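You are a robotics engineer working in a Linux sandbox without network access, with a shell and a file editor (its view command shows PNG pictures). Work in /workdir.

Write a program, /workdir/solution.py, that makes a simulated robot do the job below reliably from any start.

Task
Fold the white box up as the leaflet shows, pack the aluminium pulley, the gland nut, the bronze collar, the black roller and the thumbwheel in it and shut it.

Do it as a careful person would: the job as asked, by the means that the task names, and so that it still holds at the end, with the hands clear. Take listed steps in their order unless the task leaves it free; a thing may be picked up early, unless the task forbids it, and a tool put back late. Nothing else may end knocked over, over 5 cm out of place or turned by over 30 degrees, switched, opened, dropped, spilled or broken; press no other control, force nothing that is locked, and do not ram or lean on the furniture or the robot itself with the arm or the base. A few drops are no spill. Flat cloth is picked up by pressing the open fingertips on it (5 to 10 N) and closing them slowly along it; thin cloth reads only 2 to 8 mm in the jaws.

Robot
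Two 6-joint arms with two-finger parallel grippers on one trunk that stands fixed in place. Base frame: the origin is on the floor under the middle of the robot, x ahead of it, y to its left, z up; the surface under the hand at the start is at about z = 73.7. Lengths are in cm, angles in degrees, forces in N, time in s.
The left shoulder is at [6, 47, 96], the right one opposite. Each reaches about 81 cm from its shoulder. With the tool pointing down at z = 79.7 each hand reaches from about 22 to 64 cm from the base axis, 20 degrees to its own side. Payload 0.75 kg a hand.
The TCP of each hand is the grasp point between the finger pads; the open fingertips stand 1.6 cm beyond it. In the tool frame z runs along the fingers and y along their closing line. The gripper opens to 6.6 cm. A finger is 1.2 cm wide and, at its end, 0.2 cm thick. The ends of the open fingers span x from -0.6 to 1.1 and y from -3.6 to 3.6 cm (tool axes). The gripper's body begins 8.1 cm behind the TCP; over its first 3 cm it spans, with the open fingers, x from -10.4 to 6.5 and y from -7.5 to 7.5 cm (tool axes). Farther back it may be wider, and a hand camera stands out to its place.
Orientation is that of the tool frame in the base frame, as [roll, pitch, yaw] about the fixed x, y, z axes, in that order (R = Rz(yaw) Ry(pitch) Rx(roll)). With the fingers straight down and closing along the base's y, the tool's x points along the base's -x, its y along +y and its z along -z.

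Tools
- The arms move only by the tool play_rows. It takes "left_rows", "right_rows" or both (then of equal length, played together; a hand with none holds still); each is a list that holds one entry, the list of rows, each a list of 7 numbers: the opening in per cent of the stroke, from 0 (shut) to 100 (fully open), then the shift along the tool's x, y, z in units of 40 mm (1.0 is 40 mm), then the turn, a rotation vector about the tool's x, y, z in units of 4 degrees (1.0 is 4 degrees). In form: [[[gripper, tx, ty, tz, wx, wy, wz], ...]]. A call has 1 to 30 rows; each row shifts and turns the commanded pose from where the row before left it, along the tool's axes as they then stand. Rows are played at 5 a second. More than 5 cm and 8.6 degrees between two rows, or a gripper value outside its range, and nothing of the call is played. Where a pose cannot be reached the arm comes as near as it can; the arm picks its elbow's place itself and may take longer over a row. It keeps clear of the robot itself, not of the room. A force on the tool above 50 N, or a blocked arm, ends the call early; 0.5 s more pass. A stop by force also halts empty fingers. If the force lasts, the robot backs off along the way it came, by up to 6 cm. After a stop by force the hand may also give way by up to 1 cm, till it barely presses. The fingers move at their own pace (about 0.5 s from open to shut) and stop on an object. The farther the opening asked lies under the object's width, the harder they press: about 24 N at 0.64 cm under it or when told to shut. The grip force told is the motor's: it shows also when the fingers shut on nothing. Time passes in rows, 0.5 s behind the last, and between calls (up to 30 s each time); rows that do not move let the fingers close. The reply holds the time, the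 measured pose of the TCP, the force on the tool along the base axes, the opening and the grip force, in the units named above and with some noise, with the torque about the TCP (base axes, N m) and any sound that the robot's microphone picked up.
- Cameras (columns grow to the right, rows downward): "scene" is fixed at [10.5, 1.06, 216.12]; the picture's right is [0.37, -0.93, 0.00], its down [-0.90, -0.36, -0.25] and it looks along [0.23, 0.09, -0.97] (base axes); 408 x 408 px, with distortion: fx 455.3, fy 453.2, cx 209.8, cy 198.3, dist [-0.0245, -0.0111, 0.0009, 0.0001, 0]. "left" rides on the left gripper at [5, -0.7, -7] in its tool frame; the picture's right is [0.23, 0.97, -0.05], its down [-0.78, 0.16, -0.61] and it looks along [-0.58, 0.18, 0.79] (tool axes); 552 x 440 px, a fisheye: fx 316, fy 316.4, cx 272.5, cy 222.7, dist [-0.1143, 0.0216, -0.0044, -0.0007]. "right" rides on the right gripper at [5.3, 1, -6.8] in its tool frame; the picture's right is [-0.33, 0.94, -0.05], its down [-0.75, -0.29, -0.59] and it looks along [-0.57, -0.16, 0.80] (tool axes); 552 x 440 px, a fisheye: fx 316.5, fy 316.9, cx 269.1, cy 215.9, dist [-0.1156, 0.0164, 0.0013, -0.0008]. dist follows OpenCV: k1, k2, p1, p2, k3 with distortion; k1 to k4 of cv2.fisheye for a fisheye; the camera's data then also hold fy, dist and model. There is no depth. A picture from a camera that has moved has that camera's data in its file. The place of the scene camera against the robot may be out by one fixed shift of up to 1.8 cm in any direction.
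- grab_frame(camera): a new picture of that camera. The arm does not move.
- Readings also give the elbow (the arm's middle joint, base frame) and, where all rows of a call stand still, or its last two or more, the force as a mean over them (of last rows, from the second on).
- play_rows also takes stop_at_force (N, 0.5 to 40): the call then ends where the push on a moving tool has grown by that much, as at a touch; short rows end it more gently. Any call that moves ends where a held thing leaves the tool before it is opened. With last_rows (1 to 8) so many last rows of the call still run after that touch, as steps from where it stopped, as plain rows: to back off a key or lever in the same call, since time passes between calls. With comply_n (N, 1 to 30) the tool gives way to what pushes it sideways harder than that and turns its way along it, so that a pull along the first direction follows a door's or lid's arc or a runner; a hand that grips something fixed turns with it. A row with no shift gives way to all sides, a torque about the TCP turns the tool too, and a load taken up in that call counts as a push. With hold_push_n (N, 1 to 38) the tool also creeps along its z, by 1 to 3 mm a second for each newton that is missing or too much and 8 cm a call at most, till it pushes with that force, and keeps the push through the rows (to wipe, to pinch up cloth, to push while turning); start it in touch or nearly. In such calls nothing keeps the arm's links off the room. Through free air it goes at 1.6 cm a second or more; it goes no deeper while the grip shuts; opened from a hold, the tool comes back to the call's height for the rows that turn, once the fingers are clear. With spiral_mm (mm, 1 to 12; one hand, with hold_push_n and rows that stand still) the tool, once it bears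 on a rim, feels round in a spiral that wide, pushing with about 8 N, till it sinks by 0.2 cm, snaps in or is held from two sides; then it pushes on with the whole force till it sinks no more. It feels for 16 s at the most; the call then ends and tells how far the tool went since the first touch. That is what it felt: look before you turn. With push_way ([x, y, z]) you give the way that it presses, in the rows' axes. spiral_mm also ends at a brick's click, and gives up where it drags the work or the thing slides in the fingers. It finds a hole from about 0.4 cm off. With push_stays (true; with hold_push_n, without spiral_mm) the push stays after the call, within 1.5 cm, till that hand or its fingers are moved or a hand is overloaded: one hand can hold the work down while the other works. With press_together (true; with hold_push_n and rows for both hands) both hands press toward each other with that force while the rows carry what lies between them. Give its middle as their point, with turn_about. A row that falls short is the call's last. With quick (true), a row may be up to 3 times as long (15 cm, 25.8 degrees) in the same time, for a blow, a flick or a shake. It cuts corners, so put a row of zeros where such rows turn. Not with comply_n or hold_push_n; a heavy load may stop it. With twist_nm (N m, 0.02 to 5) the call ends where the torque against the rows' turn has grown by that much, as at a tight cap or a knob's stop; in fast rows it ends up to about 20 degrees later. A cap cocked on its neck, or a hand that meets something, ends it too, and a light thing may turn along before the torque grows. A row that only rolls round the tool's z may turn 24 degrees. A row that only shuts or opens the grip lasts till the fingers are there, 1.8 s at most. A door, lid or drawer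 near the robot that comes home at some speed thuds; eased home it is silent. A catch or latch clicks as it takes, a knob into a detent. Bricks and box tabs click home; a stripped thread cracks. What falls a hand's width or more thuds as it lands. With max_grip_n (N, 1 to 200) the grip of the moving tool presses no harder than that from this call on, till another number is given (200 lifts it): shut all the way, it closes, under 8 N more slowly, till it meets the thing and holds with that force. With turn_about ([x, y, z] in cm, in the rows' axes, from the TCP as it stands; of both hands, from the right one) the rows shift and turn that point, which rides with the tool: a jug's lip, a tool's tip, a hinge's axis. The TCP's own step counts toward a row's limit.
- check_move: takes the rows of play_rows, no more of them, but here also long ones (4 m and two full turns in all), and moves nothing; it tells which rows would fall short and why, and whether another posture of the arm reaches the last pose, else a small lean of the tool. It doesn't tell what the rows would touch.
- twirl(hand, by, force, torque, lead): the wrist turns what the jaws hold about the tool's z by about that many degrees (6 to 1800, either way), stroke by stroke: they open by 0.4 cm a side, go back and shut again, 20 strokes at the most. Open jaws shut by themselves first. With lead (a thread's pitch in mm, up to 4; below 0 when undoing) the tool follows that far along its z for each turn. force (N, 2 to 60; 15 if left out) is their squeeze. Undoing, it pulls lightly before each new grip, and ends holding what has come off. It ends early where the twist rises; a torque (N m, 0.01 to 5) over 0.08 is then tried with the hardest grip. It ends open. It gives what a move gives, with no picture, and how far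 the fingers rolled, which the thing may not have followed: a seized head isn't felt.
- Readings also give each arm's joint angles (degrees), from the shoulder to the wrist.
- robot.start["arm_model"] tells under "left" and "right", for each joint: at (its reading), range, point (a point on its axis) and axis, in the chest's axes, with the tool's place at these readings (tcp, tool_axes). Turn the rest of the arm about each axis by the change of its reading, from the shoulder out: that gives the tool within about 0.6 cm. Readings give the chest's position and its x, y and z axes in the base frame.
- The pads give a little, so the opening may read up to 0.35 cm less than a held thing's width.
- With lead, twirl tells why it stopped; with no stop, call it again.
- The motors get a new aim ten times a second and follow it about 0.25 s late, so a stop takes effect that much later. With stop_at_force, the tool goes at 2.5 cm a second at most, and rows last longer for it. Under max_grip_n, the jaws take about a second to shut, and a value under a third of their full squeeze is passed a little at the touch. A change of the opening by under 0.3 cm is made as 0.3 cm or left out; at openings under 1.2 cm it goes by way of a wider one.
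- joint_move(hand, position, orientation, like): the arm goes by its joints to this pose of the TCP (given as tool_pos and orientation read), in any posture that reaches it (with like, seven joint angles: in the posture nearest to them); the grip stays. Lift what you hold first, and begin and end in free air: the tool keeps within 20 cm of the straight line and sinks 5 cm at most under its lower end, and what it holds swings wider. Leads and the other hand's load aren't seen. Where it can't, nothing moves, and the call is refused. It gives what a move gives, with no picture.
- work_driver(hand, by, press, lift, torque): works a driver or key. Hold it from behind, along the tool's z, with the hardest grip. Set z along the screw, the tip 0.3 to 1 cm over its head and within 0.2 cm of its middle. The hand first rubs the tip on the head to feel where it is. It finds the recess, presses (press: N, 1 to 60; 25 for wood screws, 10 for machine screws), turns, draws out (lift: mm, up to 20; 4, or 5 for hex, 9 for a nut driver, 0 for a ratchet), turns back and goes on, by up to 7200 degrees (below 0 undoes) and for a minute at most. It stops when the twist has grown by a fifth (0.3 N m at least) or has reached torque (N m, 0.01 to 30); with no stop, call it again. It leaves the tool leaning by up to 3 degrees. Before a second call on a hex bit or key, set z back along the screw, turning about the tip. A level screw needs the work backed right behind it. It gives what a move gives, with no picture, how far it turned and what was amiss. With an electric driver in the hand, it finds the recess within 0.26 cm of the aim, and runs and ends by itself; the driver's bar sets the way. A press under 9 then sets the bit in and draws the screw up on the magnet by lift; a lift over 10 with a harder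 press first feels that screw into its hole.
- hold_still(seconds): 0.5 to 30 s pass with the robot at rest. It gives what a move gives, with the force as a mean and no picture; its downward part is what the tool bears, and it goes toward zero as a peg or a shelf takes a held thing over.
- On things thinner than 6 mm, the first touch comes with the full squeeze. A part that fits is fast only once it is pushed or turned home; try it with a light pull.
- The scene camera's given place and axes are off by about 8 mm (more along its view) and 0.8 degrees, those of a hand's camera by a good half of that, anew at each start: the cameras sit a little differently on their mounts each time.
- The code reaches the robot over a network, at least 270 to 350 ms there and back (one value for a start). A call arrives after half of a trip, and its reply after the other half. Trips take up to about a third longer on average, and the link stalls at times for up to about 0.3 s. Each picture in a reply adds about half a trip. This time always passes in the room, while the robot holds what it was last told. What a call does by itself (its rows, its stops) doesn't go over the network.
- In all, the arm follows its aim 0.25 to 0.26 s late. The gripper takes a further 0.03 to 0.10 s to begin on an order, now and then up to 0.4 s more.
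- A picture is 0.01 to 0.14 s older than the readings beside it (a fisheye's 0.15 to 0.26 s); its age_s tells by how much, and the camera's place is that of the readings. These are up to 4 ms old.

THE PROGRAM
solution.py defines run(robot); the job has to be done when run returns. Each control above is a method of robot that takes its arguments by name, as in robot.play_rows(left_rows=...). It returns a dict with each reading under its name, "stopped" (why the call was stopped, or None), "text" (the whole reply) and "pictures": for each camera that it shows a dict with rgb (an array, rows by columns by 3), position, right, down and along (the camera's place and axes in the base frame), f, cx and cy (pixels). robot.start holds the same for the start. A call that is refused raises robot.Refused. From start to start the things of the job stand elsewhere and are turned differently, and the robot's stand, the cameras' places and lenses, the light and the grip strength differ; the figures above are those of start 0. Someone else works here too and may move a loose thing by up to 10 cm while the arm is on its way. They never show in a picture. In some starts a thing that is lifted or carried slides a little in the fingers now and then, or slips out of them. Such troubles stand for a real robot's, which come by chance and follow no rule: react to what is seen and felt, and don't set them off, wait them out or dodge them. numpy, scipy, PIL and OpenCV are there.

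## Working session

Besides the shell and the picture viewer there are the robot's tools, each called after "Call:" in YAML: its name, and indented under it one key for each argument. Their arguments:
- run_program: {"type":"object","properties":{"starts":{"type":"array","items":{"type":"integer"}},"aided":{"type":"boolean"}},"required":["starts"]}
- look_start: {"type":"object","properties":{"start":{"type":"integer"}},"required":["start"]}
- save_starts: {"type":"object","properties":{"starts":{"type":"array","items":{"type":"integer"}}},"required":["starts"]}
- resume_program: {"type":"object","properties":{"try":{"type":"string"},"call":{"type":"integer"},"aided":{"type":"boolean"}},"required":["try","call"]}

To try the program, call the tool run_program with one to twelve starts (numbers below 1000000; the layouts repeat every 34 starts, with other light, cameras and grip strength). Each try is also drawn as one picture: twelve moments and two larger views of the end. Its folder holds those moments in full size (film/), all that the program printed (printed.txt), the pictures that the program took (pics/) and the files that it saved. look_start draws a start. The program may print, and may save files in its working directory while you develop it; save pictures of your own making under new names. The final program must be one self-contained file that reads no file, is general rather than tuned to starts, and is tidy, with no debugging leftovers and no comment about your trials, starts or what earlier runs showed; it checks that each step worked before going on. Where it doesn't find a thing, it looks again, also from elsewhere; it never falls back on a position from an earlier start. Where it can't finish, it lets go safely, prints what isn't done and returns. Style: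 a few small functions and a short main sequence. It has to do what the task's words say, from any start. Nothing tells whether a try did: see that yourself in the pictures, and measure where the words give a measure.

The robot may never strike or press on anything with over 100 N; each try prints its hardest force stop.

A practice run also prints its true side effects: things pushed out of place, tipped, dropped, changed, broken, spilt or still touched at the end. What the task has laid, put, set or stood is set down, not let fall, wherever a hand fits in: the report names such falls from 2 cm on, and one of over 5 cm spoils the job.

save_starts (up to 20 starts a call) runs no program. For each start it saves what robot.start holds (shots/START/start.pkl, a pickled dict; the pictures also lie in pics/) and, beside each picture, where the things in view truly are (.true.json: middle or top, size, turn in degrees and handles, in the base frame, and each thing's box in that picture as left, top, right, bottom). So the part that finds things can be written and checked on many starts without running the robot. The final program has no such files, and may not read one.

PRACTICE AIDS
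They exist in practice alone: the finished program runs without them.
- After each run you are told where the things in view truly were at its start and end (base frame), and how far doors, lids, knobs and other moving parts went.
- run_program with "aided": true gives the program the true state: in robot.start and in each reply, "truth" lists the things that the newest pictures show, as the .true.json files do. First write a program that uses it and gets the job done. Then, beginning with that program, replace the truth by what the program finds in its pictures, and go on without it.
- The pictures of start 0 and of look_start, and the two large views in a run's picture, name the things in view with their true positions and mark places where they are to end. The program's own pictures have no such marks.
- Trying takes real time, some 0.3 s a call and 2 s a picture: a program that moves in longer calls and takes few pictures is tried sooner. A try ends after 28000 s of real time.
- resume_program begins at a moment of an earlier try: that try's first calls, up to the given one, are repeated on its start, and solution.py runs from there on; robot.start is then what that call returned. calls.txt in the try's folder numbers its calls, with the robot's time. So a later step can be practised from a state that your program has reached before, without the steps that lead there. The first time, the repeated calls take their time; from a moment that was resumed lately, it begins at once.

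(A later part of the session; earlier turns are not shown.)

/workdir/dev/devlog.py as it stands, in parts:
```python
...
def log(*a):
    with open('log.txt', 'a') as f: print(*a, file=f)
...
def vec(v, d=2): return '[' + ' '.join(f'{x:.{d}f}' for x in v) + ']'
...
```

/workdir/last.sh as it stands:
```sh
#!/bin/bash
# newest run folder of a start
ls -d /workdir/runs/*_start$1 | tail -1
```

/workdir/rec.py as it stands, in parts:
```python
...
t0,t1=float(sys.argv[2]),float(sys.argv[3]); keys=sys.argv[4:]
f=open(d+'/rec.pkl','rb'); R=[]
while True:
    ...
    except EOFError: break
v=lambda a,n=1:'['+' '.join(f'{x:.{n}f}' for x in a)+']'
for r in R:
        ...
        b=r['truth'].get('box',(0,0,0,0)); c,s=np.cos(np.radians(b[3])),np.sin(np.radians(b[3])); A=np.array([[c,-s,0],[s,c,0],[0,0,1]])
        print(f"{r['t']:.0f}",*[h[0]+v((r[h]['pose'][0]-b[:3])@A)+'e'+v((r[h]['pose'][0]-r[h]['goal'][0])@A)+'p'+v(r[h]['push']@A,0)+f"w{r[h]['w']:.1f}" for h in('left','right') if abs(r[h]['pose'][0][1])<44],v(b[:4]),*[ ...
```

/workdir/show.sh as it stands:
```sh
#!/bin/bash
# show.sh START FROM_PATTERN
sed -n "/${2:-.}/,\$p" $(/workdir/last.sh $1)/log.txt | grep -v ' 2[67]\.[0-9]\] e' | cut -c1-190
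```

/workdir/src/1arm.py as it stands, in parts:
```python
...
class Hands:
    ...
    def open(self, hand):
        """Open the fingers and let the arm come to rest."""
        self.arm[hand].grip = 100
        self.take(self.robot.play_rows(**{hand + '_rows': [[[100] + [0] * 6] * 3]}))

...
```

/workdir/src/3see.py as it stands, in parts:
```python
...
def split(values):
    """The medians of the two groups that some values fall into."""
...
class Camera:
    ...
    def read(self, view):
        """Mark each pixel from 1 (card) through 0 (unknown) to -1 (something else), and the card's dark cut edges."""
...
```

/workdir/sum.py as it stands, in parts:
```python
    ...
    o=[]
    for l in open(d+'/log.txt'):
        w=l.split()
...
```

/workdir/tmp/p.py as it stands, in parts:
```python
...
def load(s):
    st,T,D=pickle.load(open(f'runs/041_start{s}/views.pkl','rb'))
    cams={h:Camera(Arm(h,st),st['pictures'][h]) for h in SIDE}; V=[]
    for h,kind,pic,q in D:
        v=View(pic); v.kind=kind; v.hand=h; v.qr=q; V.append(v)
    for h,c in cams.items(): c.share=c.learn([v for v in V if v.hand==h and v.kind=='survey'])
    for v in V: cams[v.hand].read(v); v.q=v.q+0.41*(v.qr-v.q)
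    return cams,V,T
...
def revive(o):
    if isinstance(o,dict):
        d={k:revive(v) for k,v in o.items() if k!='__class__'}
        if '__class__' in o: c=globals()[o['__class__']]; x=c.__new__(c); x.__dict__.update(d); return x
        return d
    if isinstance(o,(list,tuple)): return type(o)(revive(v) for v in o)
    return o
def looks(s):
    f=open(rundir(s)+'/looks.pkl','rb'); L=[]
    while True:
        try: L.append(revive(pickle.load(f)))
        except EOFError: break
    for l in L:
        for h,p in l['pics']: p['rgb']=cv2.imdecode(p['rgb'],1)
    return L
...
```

```bash
cd /workdir && ./show.sh 8 'slide' | grep -v '^[0-9]* *$' | cut -c1-200 | grep -B4 STUCK | grep -v STUCK; echo; ./show.sh 15 'STEP back wall' | grep -A9 -m2 glance | cut -c1-200;  ./show.sh 2 'STEP back wall' | grep -A6 -m2 glance | cut -c1-200
```

```text
## 159 slide [40.2 5.4 -23.9] room 2.2
   grip room [ 8.69 29.24  5.83 14.54 38.59  5.96 25.08 14.19  8.66]
169 l[0.2 28.6 0.7] e[-2.73 3.02 0.12] F[7 -0 4] w6.5 r[-2.5 -16.8 1.8] e[3.30 0.55 1.22] F[-6 -6 3] w6.6 I=0 T=0 F=0 Lfe=0 Lbe=0 Ls=0 Lw=0 B=0 Rfe=0 box=(41.2,6.6,74.7,-16.0,0) Lid=0 Fl=0 R
--
   grip room [10.23 29.18  6.45 15.83 38.72  5.9  25.45 15.54  8.29]
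218 r[0.1 -17.0 10.1] e[0.03 -0.19 0.39] F[-6 -8 1] w6.6 box=(40.1,6.1,74.7,-18.3,0) 
221 l[-0.2 31.1 10.1] e[-0.09 0.38 0.45] F[-10 1 1] w6.6 box=(40.2,6.1,74.7,-18.4,0) 
223 l[0.1 28.4 0.6] e[-0.29 -1.10 0.08] F[1 0 2] w6.5 r[0.2 -16.8 1.4] e[-0.21 -1.19 0.83] F[-1 1 2] w6.6 box=(39.8,5.0,74.7,-18.6,0) stopped in row 8 (right hand): the force on the tool pas
--
   grip room [10.81 29.47  6.67 16.29 38.68  5.79 26.18 15.94  8.6 ]
246 r[0.0 -17.1 10.0] e[-0.06 -0.26 0.34] F[-6 -8 1] w6.6 box=(39.8,5.1,74.7,-18.7,0) 
248 l[-0.1 31.0 10.1] e[-0.05 0.30 0.45] F[-11 2 1] w6.6 box=(39.8,5.1,74.7,-18.6,0) 
251 l[0.0 28.6 0.6] e[-0.27 -0.89 0.07] F[2 0 2] w6.5 r[-0.1 -16.6 1.4] e[-0.35 -0.92 0.87] F[-1 -0 2] w6.6 box=(39.5,4.3,74.7,-18.8,0) stopped in row 8 (right hand): the force on the tool p
--
278 l[-4.9 -2.9 0.5] e[0.11 -0.07 0.04] F[-1 0 23] w3.3  
## 281 glance p35 box[40.1 4.6 -18.4] err[0.1 -0.0 -0.3] Rs=0/0 cpu0.1 
284 r[13.0 -2.6 11.7] e[-0.09 0.04 0.77] F[-13 -10 2] w6.6  
288 r[11.9 -2.2 1.7] e[-0.03 0.40 0.88] F[-4 -2 0] w6.6 box=(39.6,4.3,74.7,-18.3,0) stopped in row 13 (right hand): the arm was blocked (hand on something outside); the commanded pose is now
--
316 l[-4.9 -2.9 0.4] e[0.07 0.03 0.01] F[1 2 25] w3.3  
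## 320 glance p38 box[40.1 4.3 -19.7] err[0.1 -0.1 -0.1] Rs=0/1 cpu0.1 
323 r[13.2 -2.3 12.3] e[0.19 0.29 1.34] F[2 1 3] w6.6  
327 r[11.9 -2.3 1.7] e[-0.12 0.30 0.89] F[0 -1 0] w6.6  stopped in row 14 (right hand): the arm was blocked (hand on something outside); the commanded pose is now the measured one stopped in

## 652 glance p54 box[33.2 0.5 11.3] err[-0.1 -0.0 -0.0] B=-0/-0 Lid=0/0 cpu0.1 
655 l[0.1 30.6 11.4] e[0.16 -0.19 0.04] F[6 -3 -2] w6.6  
658 l[-0.1 29.8 1.2] e[-0.12 -0.07 -0.11] F[-5 10 6] w6.6 box=(33.9,0.8,73.6,11.3,0) 
662 l[0.1 30.1 7.7] e[0.07 -0.03 0.08] F[1 -1 4] w6.6 r[-0.2 -1.9 0.3] e[-0.24 0.27 -0.02] F[2 3 24] w6.6 box=(33.6,1.1,73.6,11.5,0) Fl=9 
669 l[0.1 20.4 15.6] e[0.11 -0.08 0.05] F[6 -7 -1] w0.0 box=(33.7,1.0,73.6,11.7,0) 
670  
   STUCK the left hand holds nothing
672 l[0.0 20.5 15.5] e[0.03 0.02 -0.05] F[3 -4 -4] w6.6 box=(33.7,1.1,73.6,11.7,0) 
674 l[-1.0 24.2 24.0] e[-0.13 -0.11 -0.47] F[-0 -1 -6] w6.6  
675 l[3.5 43.0 29.9] e[-0.05 -0.14 -0.34] F[1 -1 -6] w6.6  
--
## 732 glance p59 box[32.1 0.3 8.6] err[0.0 0.0 0.4] B=0/0 Lid=-0/-0 cpu0.1 
735 l[0.2 30.6 11.4] e[0.19 -0.20 -0.01] F[7 -5 -2] w6.6 box=(32.7,0.4,73.6,8.3,0) 
738 l[0.1 30.7 1.4] e[-0.05 0.85 0.09] F[-15 26 25] w6.6 r[-0.4 -1.7 0.3] e[-0.44 0.39 -0.03] F[-1 -9 22] w6.6 box=(32.3,0.9,73.6,8.6,0) 
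742 l[0.0 30.2 7.7] e[0.03 0.04 0.00] F[1 -1 4] w6.6 box=(32.2,0.9,73.6,9.1,0) 
749 l[0.1 20.5 15.6] e[0.09 -0.02 0.10] F[6 -7 -2] w0.0 r[0.1 -2.5 0.3] e[-0.28 0.22 -0.05] F[2 3 24] w6.6 box=(32.5,0.7,73.6,8.8,0) 
750  
   STUCK the left hand holds nothing
752  
754 l[-1.2 24.1 24.1] e[-0.20 -0.14 -0.45] F[-2 -0 -7] w6.6  
755 l[2.8 43.1 29.9] e[-0.04 -0.19 -0.35] F[-0 -2 -5] w6.6  
## 728 glance p59 box[32.8 0.4 10.2] err[-0.0 -0.1 0.2] B=-0/-0 Lid=0/0 cpu0.1 
731 l[0.1 30.6 11.5] e[0.10 -0.24 0.07] F[6 -3 -1] w6.6  
734 l[-0.0 30.7 1.4] e[-0.16 0.88 0.15] F[0 1 6] w6.6 box=(32.4,0.9,73.6,10.7,0) stopped in row 9 (left hand): the force on the tool passed its limit at 56 N (the readings are from after the
   STUCK stopped in row 9 (left hand): the force on the tool passed its limit at 56 N (the readings are from after the stop); the commanded pose is now the measured one
736 l[-0.9 33.7 11.3] e[0.23 -0.26 0.05] F[6 -3 -3] w6.6  
738 l[2.9 43.6 30.1] e[-0.06 -0.19 -0.31] F[0 -1 -5] w6.6 box=(32.4,0.9,73.6,10.8,0) 
739 r[-1.3 -4.9 9.5] e[0.05 0.38 -0.27] F[6 9 -4] w6.6  
--
## 765 glance p62 box[32.9 0.5 10.6] err[0.1 -0.1 0.4] B=-0/-0 Lid=-0/-0 cpu0.1 
768 l[0.2 30.5 11.5] e[0.21 -0.25 0.07] F[5 -3 -2] w6.6 box=(32.4,0.9,73.6,10.7,0) 
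771 l[0.1 30.6 1.4] e[-0.10 0.79 0.14] F[-20 27 30] w6.6 box=(32.4,1.0,73.6,10.5,0) 
775 l[0.1 30.1 7.7] e[0.07 -0.07 0.06] F[1 -2 4] w6.6 r[-0.3 -2.1 0.2] e[-0.10 0.09 -0.07] F[-1 -2 24] w6.5 box=(32.3,1.1,73.6,10.5,0) Fl=3 
782 l[-0.1 20.5 15.6] e[-0.05 -0.04 0.05] F[5 -6 -1] w0.0 box=(32.3,1.1,73.6,10.6,0) 
783  
   STUCK the left hand holds nothing
```

```bash
cd /workdir && cat > seg.py <<'EOF'
# seg.py START 'step words' ATTEMPT SKIP KEYS... : worker records of one attempt
import pickle,numpy as np,sys,glob
s=sys.argv[1]; d=sorted(glob.glob(f'/workdir/runs/*_start{s}'))[-1] if s.isdigit() else glob.glob('/workdir/runs/%s_start%s'%tuple(s.split(':')))[0]
L=[l.split() for l in open(d+'/log.txt') if l.startswith('##')]; name,nth=(sys.argv[2]+':0').split(':')[:2]
i=[i for i,w in enumerate(L) if ' '.join(w[2:])=='STEP '+name][int(nth)]; j=[j for j in range(i,len(L)) if L[j][2]=='glance'][int(sys.argv[3])]
t0,t1=float(L[j][1]),float(L[j+1][1]); keys=sys.argv[5:]
f=open(d+'/rec.pkl','rb'); R=[]
while True:
    try: R.append(pickle.load(f))
    except EOFError: break
v=lambda a,n=1:'['+' '.join(f'{x:.{n}f}'.replace('-0.0','0').replace('0.','.') if abs(x)<1 and n else f'{x:.{n}f}' for x in a)+']'
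R=[r for r in R if t0-1<r['t']<t1]; h=max(('left','right'),key=lambda h:R[1][h]['push'][2] if name!='back wall' or nth=='0' else -R[1][h]['w']); print('--',s,h,t0)
a,b=(sys.argv[4]+':').split(':')[:2]
for r in [r for r in R if r[h]['pose'][0][2]<99][int(a):int(b) if b else None]:
    b=r['truth'].get('box',(0,0,0,0)); c,s=np.cos(np.radians(b[3])),np.sin(np.radians(b[3])); A=np.array([[c,-s,0],[s,c,0],[0,0,1]])
    m=np.array([float(x) for x in ' '.join(L[j]).split('box[')[1].split(']')[0].split()[:2]]+[float(L[0][L[0].index('z')+1])])
    print(v((r[h]['pose'][0]-m)@A)+'e'+v((r[h]['pose'][0]-r[h]['goal'][0])@A)+('p'+v(r[h]['push']@A,0) if np.any(r[h]['push']) else '')+(f"w{r[h]['w']:.1f}" if r[h]['w']<6.4 else ''),*[f"{r['truth'].get(k,0):.0f}" if k!='box' else v(b[:2]+b[3:]) for k in keys])
EOF
for s in 0 4 5 6 15; do python seg.py $s 'front wall' 0 8 F T I Lfe Rfe Ls; done
```

```text
-- 0 right 579.0
[0 -5.5 9.7]e[0 .1 .2]p[0 3 0] 82 11 20 88 89 86
[0 -14.5 13.6]e[0 .1 .0] 39 6 14 86 89 86
[.1 -18.4 2.3]e[.1 0 .0] 39 6 14 86 84 86
[-.1 -9.8 6.7]e[0 .1 .2]p[0 4 -1] 90 9 18 90 90 85
[0 -8.5 6.0]e[.0 -.3 -.3]p[0 2 -6] 91 31 32 92 93 85
[.2 -7.7 5.1]e[.2 -.2 .0]p[0 -1 -4] 91 58 32 95 94 85
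[.3 -7.8 4.1]e[.3 .0 .3]p[0 -2 -3] 91 71 43 95 95 87
[.3 -8.6 2.7]e[.3 .0 .2]p[0 -4 -3] 88 96 42 90 90 90
[.3 -7.6 1.7]e[.3 .4 .5]p[0 -3 -1]w3.0 89 97 60 90 90 90
[.1 -7.6 1.7]e[.0 .4 .3]w2.0 89 94 66 90 90 90
[.1 -7.6 1.7]e[.0 .3 .3]p[0 -8 0]w2.0 89 94 67 90 90 90
[.1 -7.6 1.7]e[.1 .4 .3]p[0 -16 0]w2.0 89 93 68 90 90 90
[.1 -7.7 1.7]e[.1 .3 .3]p[0 -24 0]w1.9 89 87 77 90 90 90
[.4 -8.3 1.7]e[.2 .1 .3]p[0 -18 0]w2.3 89 82 85 90 90 90
[.5 -8.2 1.0]e[.3 .2 .5]p[0 -18 -10]w2.3 89 81 85 90 90 90
[.5 -8.0 .9]e[.3 .3 .4]w2.0 89 81 86 90 90 90
[.3 -12.0 9.0]e[.1 .0 .0]w2.9 51 54 49 86 87 90
-- 4 right 630.0
[.1 -5.7 9.6]e[.1 .0 .1]p[0 2 0] 76 18 20 88 88 87
[0 -14.6 13.7]e[.1 .1 .0] 36 10 13 88 86 86
[-.2 -18.5 2.3]e[-.1 -.1 .1] 36 10 13 88 86 86
[-.2 -9.7 6.6]e[-.1 .4 .1]p[0 4 -1] 88 14 17 89 89 86
[-.2 -8.4 6.1]e[-.1 -.1 -.1]p[0 2 -6] 91 29 30 91 90 86
[-.2 -7.8 5.0]e[-.1 -.2 .0]p[-0 -1 -5] 90 59 31 94 90 86
[-.1 -7.9 3.8]e[0 0 .0]p[-0 -2 -4] 90 86 31 94 90 86
[.0 -8.6 2.7]e[.1 .2 .2]p[-0 -3 -3] 89 98 41 90 90 86
[.2 -7.5 1.7]e[.2 .5 .5]p[-0 -2 -1]w3.0 89 98 62 90 90 86
[.0 -7.3 1.9]e[.0 .8 .5]w1.9 89 94 66 90 90 86
[0 -7.3 1.9]e[.0 .8 .5]p[-0 -8 0]w1.9 89 93 68 90 90 86
[.0 -7.3 1.9]e[.0 .8 .5]p[-0 -16 0]w1.9 89 93 68 90 90 86
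[.0 -7.4 1.9]e[.0 .7 .5]p[-0 -24 0]w1.9 89 91 71 90 90 86
[.2 -8.0 2.0]e[.2 .6 .6]p[-0 -18 0]w2.2 89 88 75 90 90 86
[.3 -7.8 1.5]e[.3 .7 1.0]p[0 -18 -10]w2.2 89 87 76 90 90 86
[.4 -7.7 1.2]e[.4 .8 .7]w2.1 89 87 77 90 90 86
[.4 -12.2 9.1]e[.4 .0 .1]w3.0 50 54 44 90 87 87
-- 5 right 604.0
[.4 -5.6 9.8]e[.3 .0 .3]p[-0 2 0] 75 10 36 87 88 85
[.3 -14.7 13.6]e[.2 .0 0] 36 4 23 85 88 85
[.2 -18.3 2.4]e[.0 .1 .1] 36 4 23 85 85 85
[.0 -9.7 6.7]e[-.1 .4 .2]p[-0 4 -1] 88 7 29 89 89 84
[0 -8.5 6.1]e[-.1 -.2 -.1]p[-0 2 -6] 90 16 46 91 90 84
[.0 -7.9 4.9]e[-.1 -.3 -.1]p[0 -1 -6] 91 36 57 92 91 84
[.1 -7.9 3.9]e[0 -.1 .1]p[0 -2 -4] 91 53 62 94 92 85
[.2 -8.8 2.6]e[.1 0 .1]p[0 -4 -3] 88 56 86 89 89 86
[.4 -7.8 1.5]e[.3 .2 .4]p[0 -2 -1]w3.1 89 55 105 90 90 87
[.1 -8.0 1.5]e[0 .0 .1]w0.8 90 58 121 90 90 88
[.4 -8.8 1.3]e[.2 -.2 -.1]p[0 -18 0]w2.3 91 59 121 90 90 88
[.5 -8.7 .5]e[.3 -.2 .0]p[0 -18 -10]w2.2 90 60 120 90 90 88
[.5 -8.3 .4]e[.3 .2 -.1]w2.0 90 55 121 90 90 88
[.3 -12.2 9.0]e[.1 .0 .0]w3.0 52 34 71 90 86 86
-- 6 right 645.0
[.2 -5.5 9.6]e[.1 .2 .1]p[-0 2 0] 81 13 21 88 88 85
[.4 -14.6 13.5]e[.2 .0 -.1] 39 7 14 86 88 85
[.1 -18.4 2.3]e[-.1 0 .1] 39 7 14 86 88 85
[.1 -9.7 6.6]e[-.1 .3 .1]p[-0 4 -1] 90 11 18 90 90 85
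[.1 -8.5 6.0]e[-.1 -.2 -.3]p[-0 2 -6] 91 28 33 93 93 85
[.3 -7.7 4.9]e[.1 -.1 -.1]p[0 -1 -4] 91 58 33 95 96 85
[.4 -7.7 4.2]e[.3 .1 .4]p[0 -1 -3] 91 64 46 95 95 86
[.4 -8.8 2.6]e[.2 -.1 .1]p[0 -4 -4] 88 85 56 89 89 89
[.4 -7.9 1.5]e[.2 .1 .3]p[0 -3 -1]w3.1 89 90 72 90 90 89
[.2 -7.6 1.7]e[0 .4 .3]w1.9 89 87 77 90 90 89
[.2 -7.6 1.7]e[0 .4 .3]p[0 -8 0]w1.8 89 86 78 90 90 89
[.2 -7.6 1.7]e[0 .4 .3]p[0 -16 0]w1.8 89 86 78 90 90 89
[.2 -7.6 1.7]e[0 .4 .3]p[0 -24 0]w1.8 89 84 82 90 90 89
[.4 -8.4 1.7]e[.2 .1 .3]p[0 -18 0]w2.3 89 78 90 90 90 89
[.5 -8.3 1.2]e[.3 .1 .7]p[0 -18 -10]w2.3 89 78 91 90 90 89
[.4 -8.2 1.1]e[.3 .3 .6]w2.1 89 77 92 90 90 89
[.5 -12.3 8.9]e[.3 -.1 -.1]w3.0 51 49 53 86 87 86
-- 15 right 541.0
[.2 -5.7 9.7]e[.3 .0 .2]p[-0 3 0] 76 20 21 88 88 88
[-.1 -14.6 13.7]e[0 .1 .1] 37 11 14 86 88 88
[-.1 -18.5 2.3]e[0 -.1 .1] 37 11 14 86 84 88
[-.1 -9.7 6.7]e[0 .3 .2]p[-0 4 -1] 89 16 17 90 89 88
[-.1 -8.4 6.2]e[0 -.1 .0]p[0 2 -6] 90 31 30 90 91 88
[-.1 -7.9 5.0]e[0 -.2 0]p[-0 -1 -6] 90 61 30 90 93 88
[0 -8.1 3.7]e[.0 -.2 -.1]p[-0 -3 -5] 90 90 29 90 94 89
[.1 -8.7 2.8]e[.1 .2 .3]p[-0 -3 -3] 90 98 37 90 92 90
[.1 -8.7 2.7]e[.1 .1 .2]p[-0 -4 -4] 90 98 39 90 92 90
[.3 -7.8 1.7]e[.3 .3 .5]p[0 -3 -1]w3.1 89 98 61 90 90 90
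[.1 -8.0 1.7]e[.1 .1 .3]w0.8 90 70 110 90 90 90
[.4 -8.9 1.6]e[.3 -.2 .2]p[0 -18 0]w2.4 90 78 102 90 90 90
[.6 -8.8 .6]e[.3 -.2 .2]p[0 -18 -10]w2.3 90 81 100 90 90 90
[.6 -8.5 .6]e[.4 .1 .1]w2.0 90 81 98 90 90 90
[.5 -12.3 9.0]e[.2 0 .0]w3.0 90 81 98 90 90 90
```

```bash
cd /workdir && grep -il 'click\|sound\|heard' runs/04[0-3]*/log.txt; python seg.py 3 'near side' 0 1:6 Ls box; python seg.py 4 'far side' 0 1:6 Rs box; python seg.py 16 'near side' 0 1:6 Ls box;  ./show.sh 3 'STEP back wall' | head -16 | cut -c1-170; cat > tmp/q4.py <<'EOF'
exec(open('/workdir/tmp/p.py').read())
for d in sorted(glob.glob(f'runs/{sys.argv[1]}_start*')):
    l=revive(pickle.load(open(d+'/looks.pkl','rb'))); f=open(d+'/rec.pkl','rb'); R=[]
    while True:
        try: R.append(pickle.load(f))
        except EOFError: break
    print(d[14:],end=' ')
    for h,c in l['camera'].items():
        e=[r[h]['pose'][0][2]-r[h]['goal'][0][2] for r in R if r[h]['push'][2]<-25]
        print(h[0],vec(c.mount.place-c.given[0],1),vec(np.degrees(c.arm.offset),1),'touch',vec(np.percentile(e or [9],[5,50,95])),end=' ')
    print()
EOF
python tmp/q4.py 043
```

```text
runs/043_start15/log.txt
runs/043_start16/log.txt
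runs/043_start2/log.txt
-- 3 right 326.0
[-12.9 -2.6 .4]e[-.7 -.2 -.3]p[18 -0 -4] 0 [41.9 -2.4 10.2 .0]
[-12.9 -2.3 3.3]e[.1 .2 .2] 0 [41.9 -2.4 10.0 .0]
[-12.0 -2.4 1.0]e[-.4 .1 -.1] -0 [41.9 -2.4 10.0 .0]
[-11.5 -2.3 2.9]e[-1.1 .2 -.4]p[3 -0 5] 24 [41.9 -2.4 10.0 .0]
[-9.8 -2.2 4.8]e[-1.5 .4 .2]p[10 0 4] 52 [42.0 -2.4 9.6 .0]
-- 4 right 179.0
[11.8 -2.4 .8]e[-.3 .2 0]p[-18 0 -4] -0 [41.9 -6.8 -11.8 .0]
[13.0 -2.5 3.3]e[-.1 .1 .0] 18 [41.9 -6.8 -11.8 .0]
[11.8 -2.6 1.2]e[.1 0 .0] 18 [41.9 -6.8 -12.0 .0]
[9.8 -1.6 4.0]e[-.8 .9 .5]p[-3 -0 5] 19 [41.9 -6.8 -12.0 .0]
[8.4 -2.5 4.8]e[-.1 .2 .1]p[-1 0 0] 19 [41.9 -6.8 -11.8 .0]
-- 16 right 328.0
[-11.8 -3.0 .7]e[.3 -.3 .0]p[18 0 -4] -0 [41.3 -3.9 12.9 .0]
[-12.8 -3.0 3.1]e[.1 0 0] 9 [39.7 -5.1 12.0 .0]
[-14.9 -3.8 1.5]e[-1.5 0 .4] 9 [39.7 -5.1 12.0 .0]
[-13.5 -3.8 4.0]e[-1.3 -.1 .7]p[3 0 5] 9 [39.7 -5.1 12.0 .0]
[-11.1 -4.2 5.2]e[-.9 -.5 .6]p[7 0 2] 9 [39.7 -5.1 12.0 .0]
### 743 STEP back wall
## 743 slide [32.8 1.1 10.3] room 1.8
   grip room [ 5.87 31.67  4.19 11.64 33.29  9.95 21.23 18.94 18.98]
747 r[10.1 -3.8 12.8] e[-0.04 -0.20 0.56] F[-12 -8 1] w6.5  
750 r[10.1 -3.6 3.2] e[-0.09 -0.06 -0.05] F[-3 -4 4] w0.2 I=88 T=44 Rfe=89 F=83 box=(35.3,-3.3,74.5,9.6,0) Lfe=89 
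753 r[8.5 1.3 3.3] e[0.21 -0.23 0.00] F[-8 -8 4] w0.2 I=87 box=(32.9,1.1,74.5,10.9,0) Rs=89 
756 r[8.4 1.4 11.7] e[0.08 -0.15 -0.60] F[0 -1 -7] w6.6 I=83 F=82 B=-6 box=(30.8,0.9,80.6,8.0,12) Rs=88 
## 771 look p64 box[16.6 16.8 29.2] err[-7.0 49.7 103.7] Ls=65/87 Rs=111/87 F=90/52 T=70/39 I=109/65 B=0/2 Lid=-0/-0 cpu0.4 
## 771 slide [32.8 10.4 10.3] room 2.2
   grip room [-0.76 26.71 -1.44  1.36 30.93 10.34 22.82 19.41  5.33]
775 r[10.1 -3.7 13.1] e[-0.05 -0.03 0.80] F[-11 -20 1] w6.6 I=65 T=39 Rfe=85 F=52 Lbe=84 Lw=-1 B=2 Ls=87 box=(23.9,-32.6,81.8,-75.1,15) Lfe=86 Rbe=84 Rs=87 
   STUCK the right hand cannot reach [27.3 18.6 82.2]
777 r[8.8 -8.3 20.4] e[0.10 0.28 -0.49] F[12 22 1] w6.6  
779 r[-19.3 -58.7 29.8] e[0.44 0.16 0.21] F[8 1 3] w6.6 box=(23.9,-32.6,81.8,-74.4,15) 
## 794 look p66 box[9.1 10.4 5.1] err[-14.6 43.2 79.6] Ls=9/87 Rs=75/87 B=24/2 Lid=-2/-0 cpu1.9 
## 794 slide [32.6 10.5 10.0] room 2.1
0 l [0.0 -0.2 -0.3] [-0.2 -0.1 -0.1 0.7 -0.6 1.1] touch [0.01 0.03 0.06] r [0.1 0.1 -0.5] [0.5 0.1 0.2 -1.7 -0.8 0.1] touch [0.03 0.05 0.06] 
11 l [-0.5 -0.4 1.0] [-0.6 0.1 0.7 2.2 -3.0 -1.5] touch [-0.05 -0.01 0.08] r [-0.9 -0.5 0.6] [-0.9 0.2 -0.3 2.3 -0.9 1.5] touch [0.03 0.03 0.04] 
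12 l [-0.0 0.1 0.5] [-0.5 -0.1 -0.2 1.5 1.6 4.5] touch [9.00 9.00 9.00] r [0.5 0.1 -0.9] [-0.7 0.5 0.1 1.9 1.2 2.0] touch [9.00 9.00 9.00] 
15 l [0.2 0.2 -0.3] [0.1 0.0 0.3 -0.2 2.1 0.9] touch [0.03 0.10 0.16] r [-0.1 0.1 -0.6] [0.5 0.2 0.6 -1.6 0.8 -1.3] touch [-0.05 -0.03 0.09] 
16 l [0.3 -0.2 0.2] [0.0 0.6 0.0 -2.1 0.4 0.7] touch [-0.07 -0.03 0.00] r [0.5 0.1 -0.4] [-0.6 1.6 -1.1 3.1 -0.2 -0.7] touch [-0.10 -0.07 -0.04] 
2 l [0.1 0.1 0.1] [-0.3 0.3 0.2 2.8 -2.7 3.8] touch [0.02 0.10 0.12] r [0.3 0.0 -0.2] [-1.1 -0.2 0.4 1.9 0.4 -1.8] touch [-0.07 -0.05 -0.01] 
27 l [-0.2 -0.8 0.8] [0.5 -0.3 0.0 -0.3 -0.6 0.4] touch [9.00 9.00 9.00] r [-0.1 0.5 -0.1] [-0.6 0.2 0.2 0.1 2.0 -0.1] touch [9.00 9.00 9.00] 
3 l [0.3 -0.3 -0.2] [-0.4 1.0 -0.6 2.6 0.2 1.8] touch [-0.08 -0.01 0.02] r [0.4 -0.2 -0.3] [-1.5 1.0 0.9 3.3 0.5 -2.1] touch [0.15 0.16 8.66] 
4 l [-0.2 -0.1 0.4] [0.6 0.1 -0.4 -2.0 -0.8 -0.8] touch [0.01 0.05 0.07] r [0.1 0.1 0.5] [-0.4 0.3 -0.4 0.7 0.4 -2.2] touch [-0.07 -0.06 -0.04] 
5 l [0.4 0.1 -0.7] [0.1 0.4 -0.6 -1.1 0.9 0.5] touch [-0.02 0.05 0.07] r [-0.7 -0.1 0.2] [0.4 1.4 -0.9 -1.4 0.8 0.9] touch [-0.22 -0.22 -0.22] 
6 l [-0.7 0.2 0.5] [-1.9 -0.0 -0.1 3.6 2.5 -2.4] touch [-0.10 -0.08 -0.03] r [-0.3 -0.1 0.5] [-0.6 0.7 -0.3 3.4 -1.7 -1.6] touch [0.04 0.04 0.06] 
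8 l [0.6 -0.7 -0.9] [-0.5 0.6 -0.3 -0.0 0.0 -0.4] touch [0.01 0.04 0.08] r [-0.2 -0.0 0.3] [-0.9 0.5 0.1 3.3 -1.3 2.0] touch [9.00 9.00 9.00] 
```

```bash
cd /workdir && ls && wc -l src/*.py dev/*.py
```

```text
dev
dev_ok040
final.sh
last.sh
mk.sh
pics
rec.pkl
rec.py
runs
seg.py
shots
show.sh
solution.py
src
start0
sum.py
tmp
   268 src/1arm.py
    86 src/2box.py
   307 src/3see.py
   194 src/4job.py
   311 src/5fold.py
   173 src/6pack.py
   224 dev/arm.py
    26 dev/base0.py
    79 dev/box.py
    21 dev/cam.py
     2 dev/cheat.py
    42 dev/devlog.py
    40 dev/dry.py
    16 dev/e1.py
    28 dev/e10.py
    26 dev/e11.py
    12 dev/e12.py
    20 dev/e13.py
    19 dev/e14.py
    18 dev/e15.py
     4 dev/e16.py
     3 dev/e17.py
     7 dev/e18.py
    10 dev/e19.py
    43 dev/e2.py
    12 dev/e20.py
     4 dev/e21.py
    15 dev/e22.py
    41 dev/e23.py
    17 dev/e2lib.py
    27 dev/e3.py
    13 dev/e4.py
    32 dev/e5.py
    24 dev/e6.py
    47 dev/e7.py
    28 dev/e8.py
    13 dev/e9.py
    40 dev/flat.py
    22 dev/kin.py
    85 dev/lid.py
    37 dev/p0.py
    87 dev/pack.py
   271 dev/see.py
   295 dev/steps.py
    70 dev/wrap.py
    25 dev/x0.py
    17 dev/x1.py
  3201 total
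```

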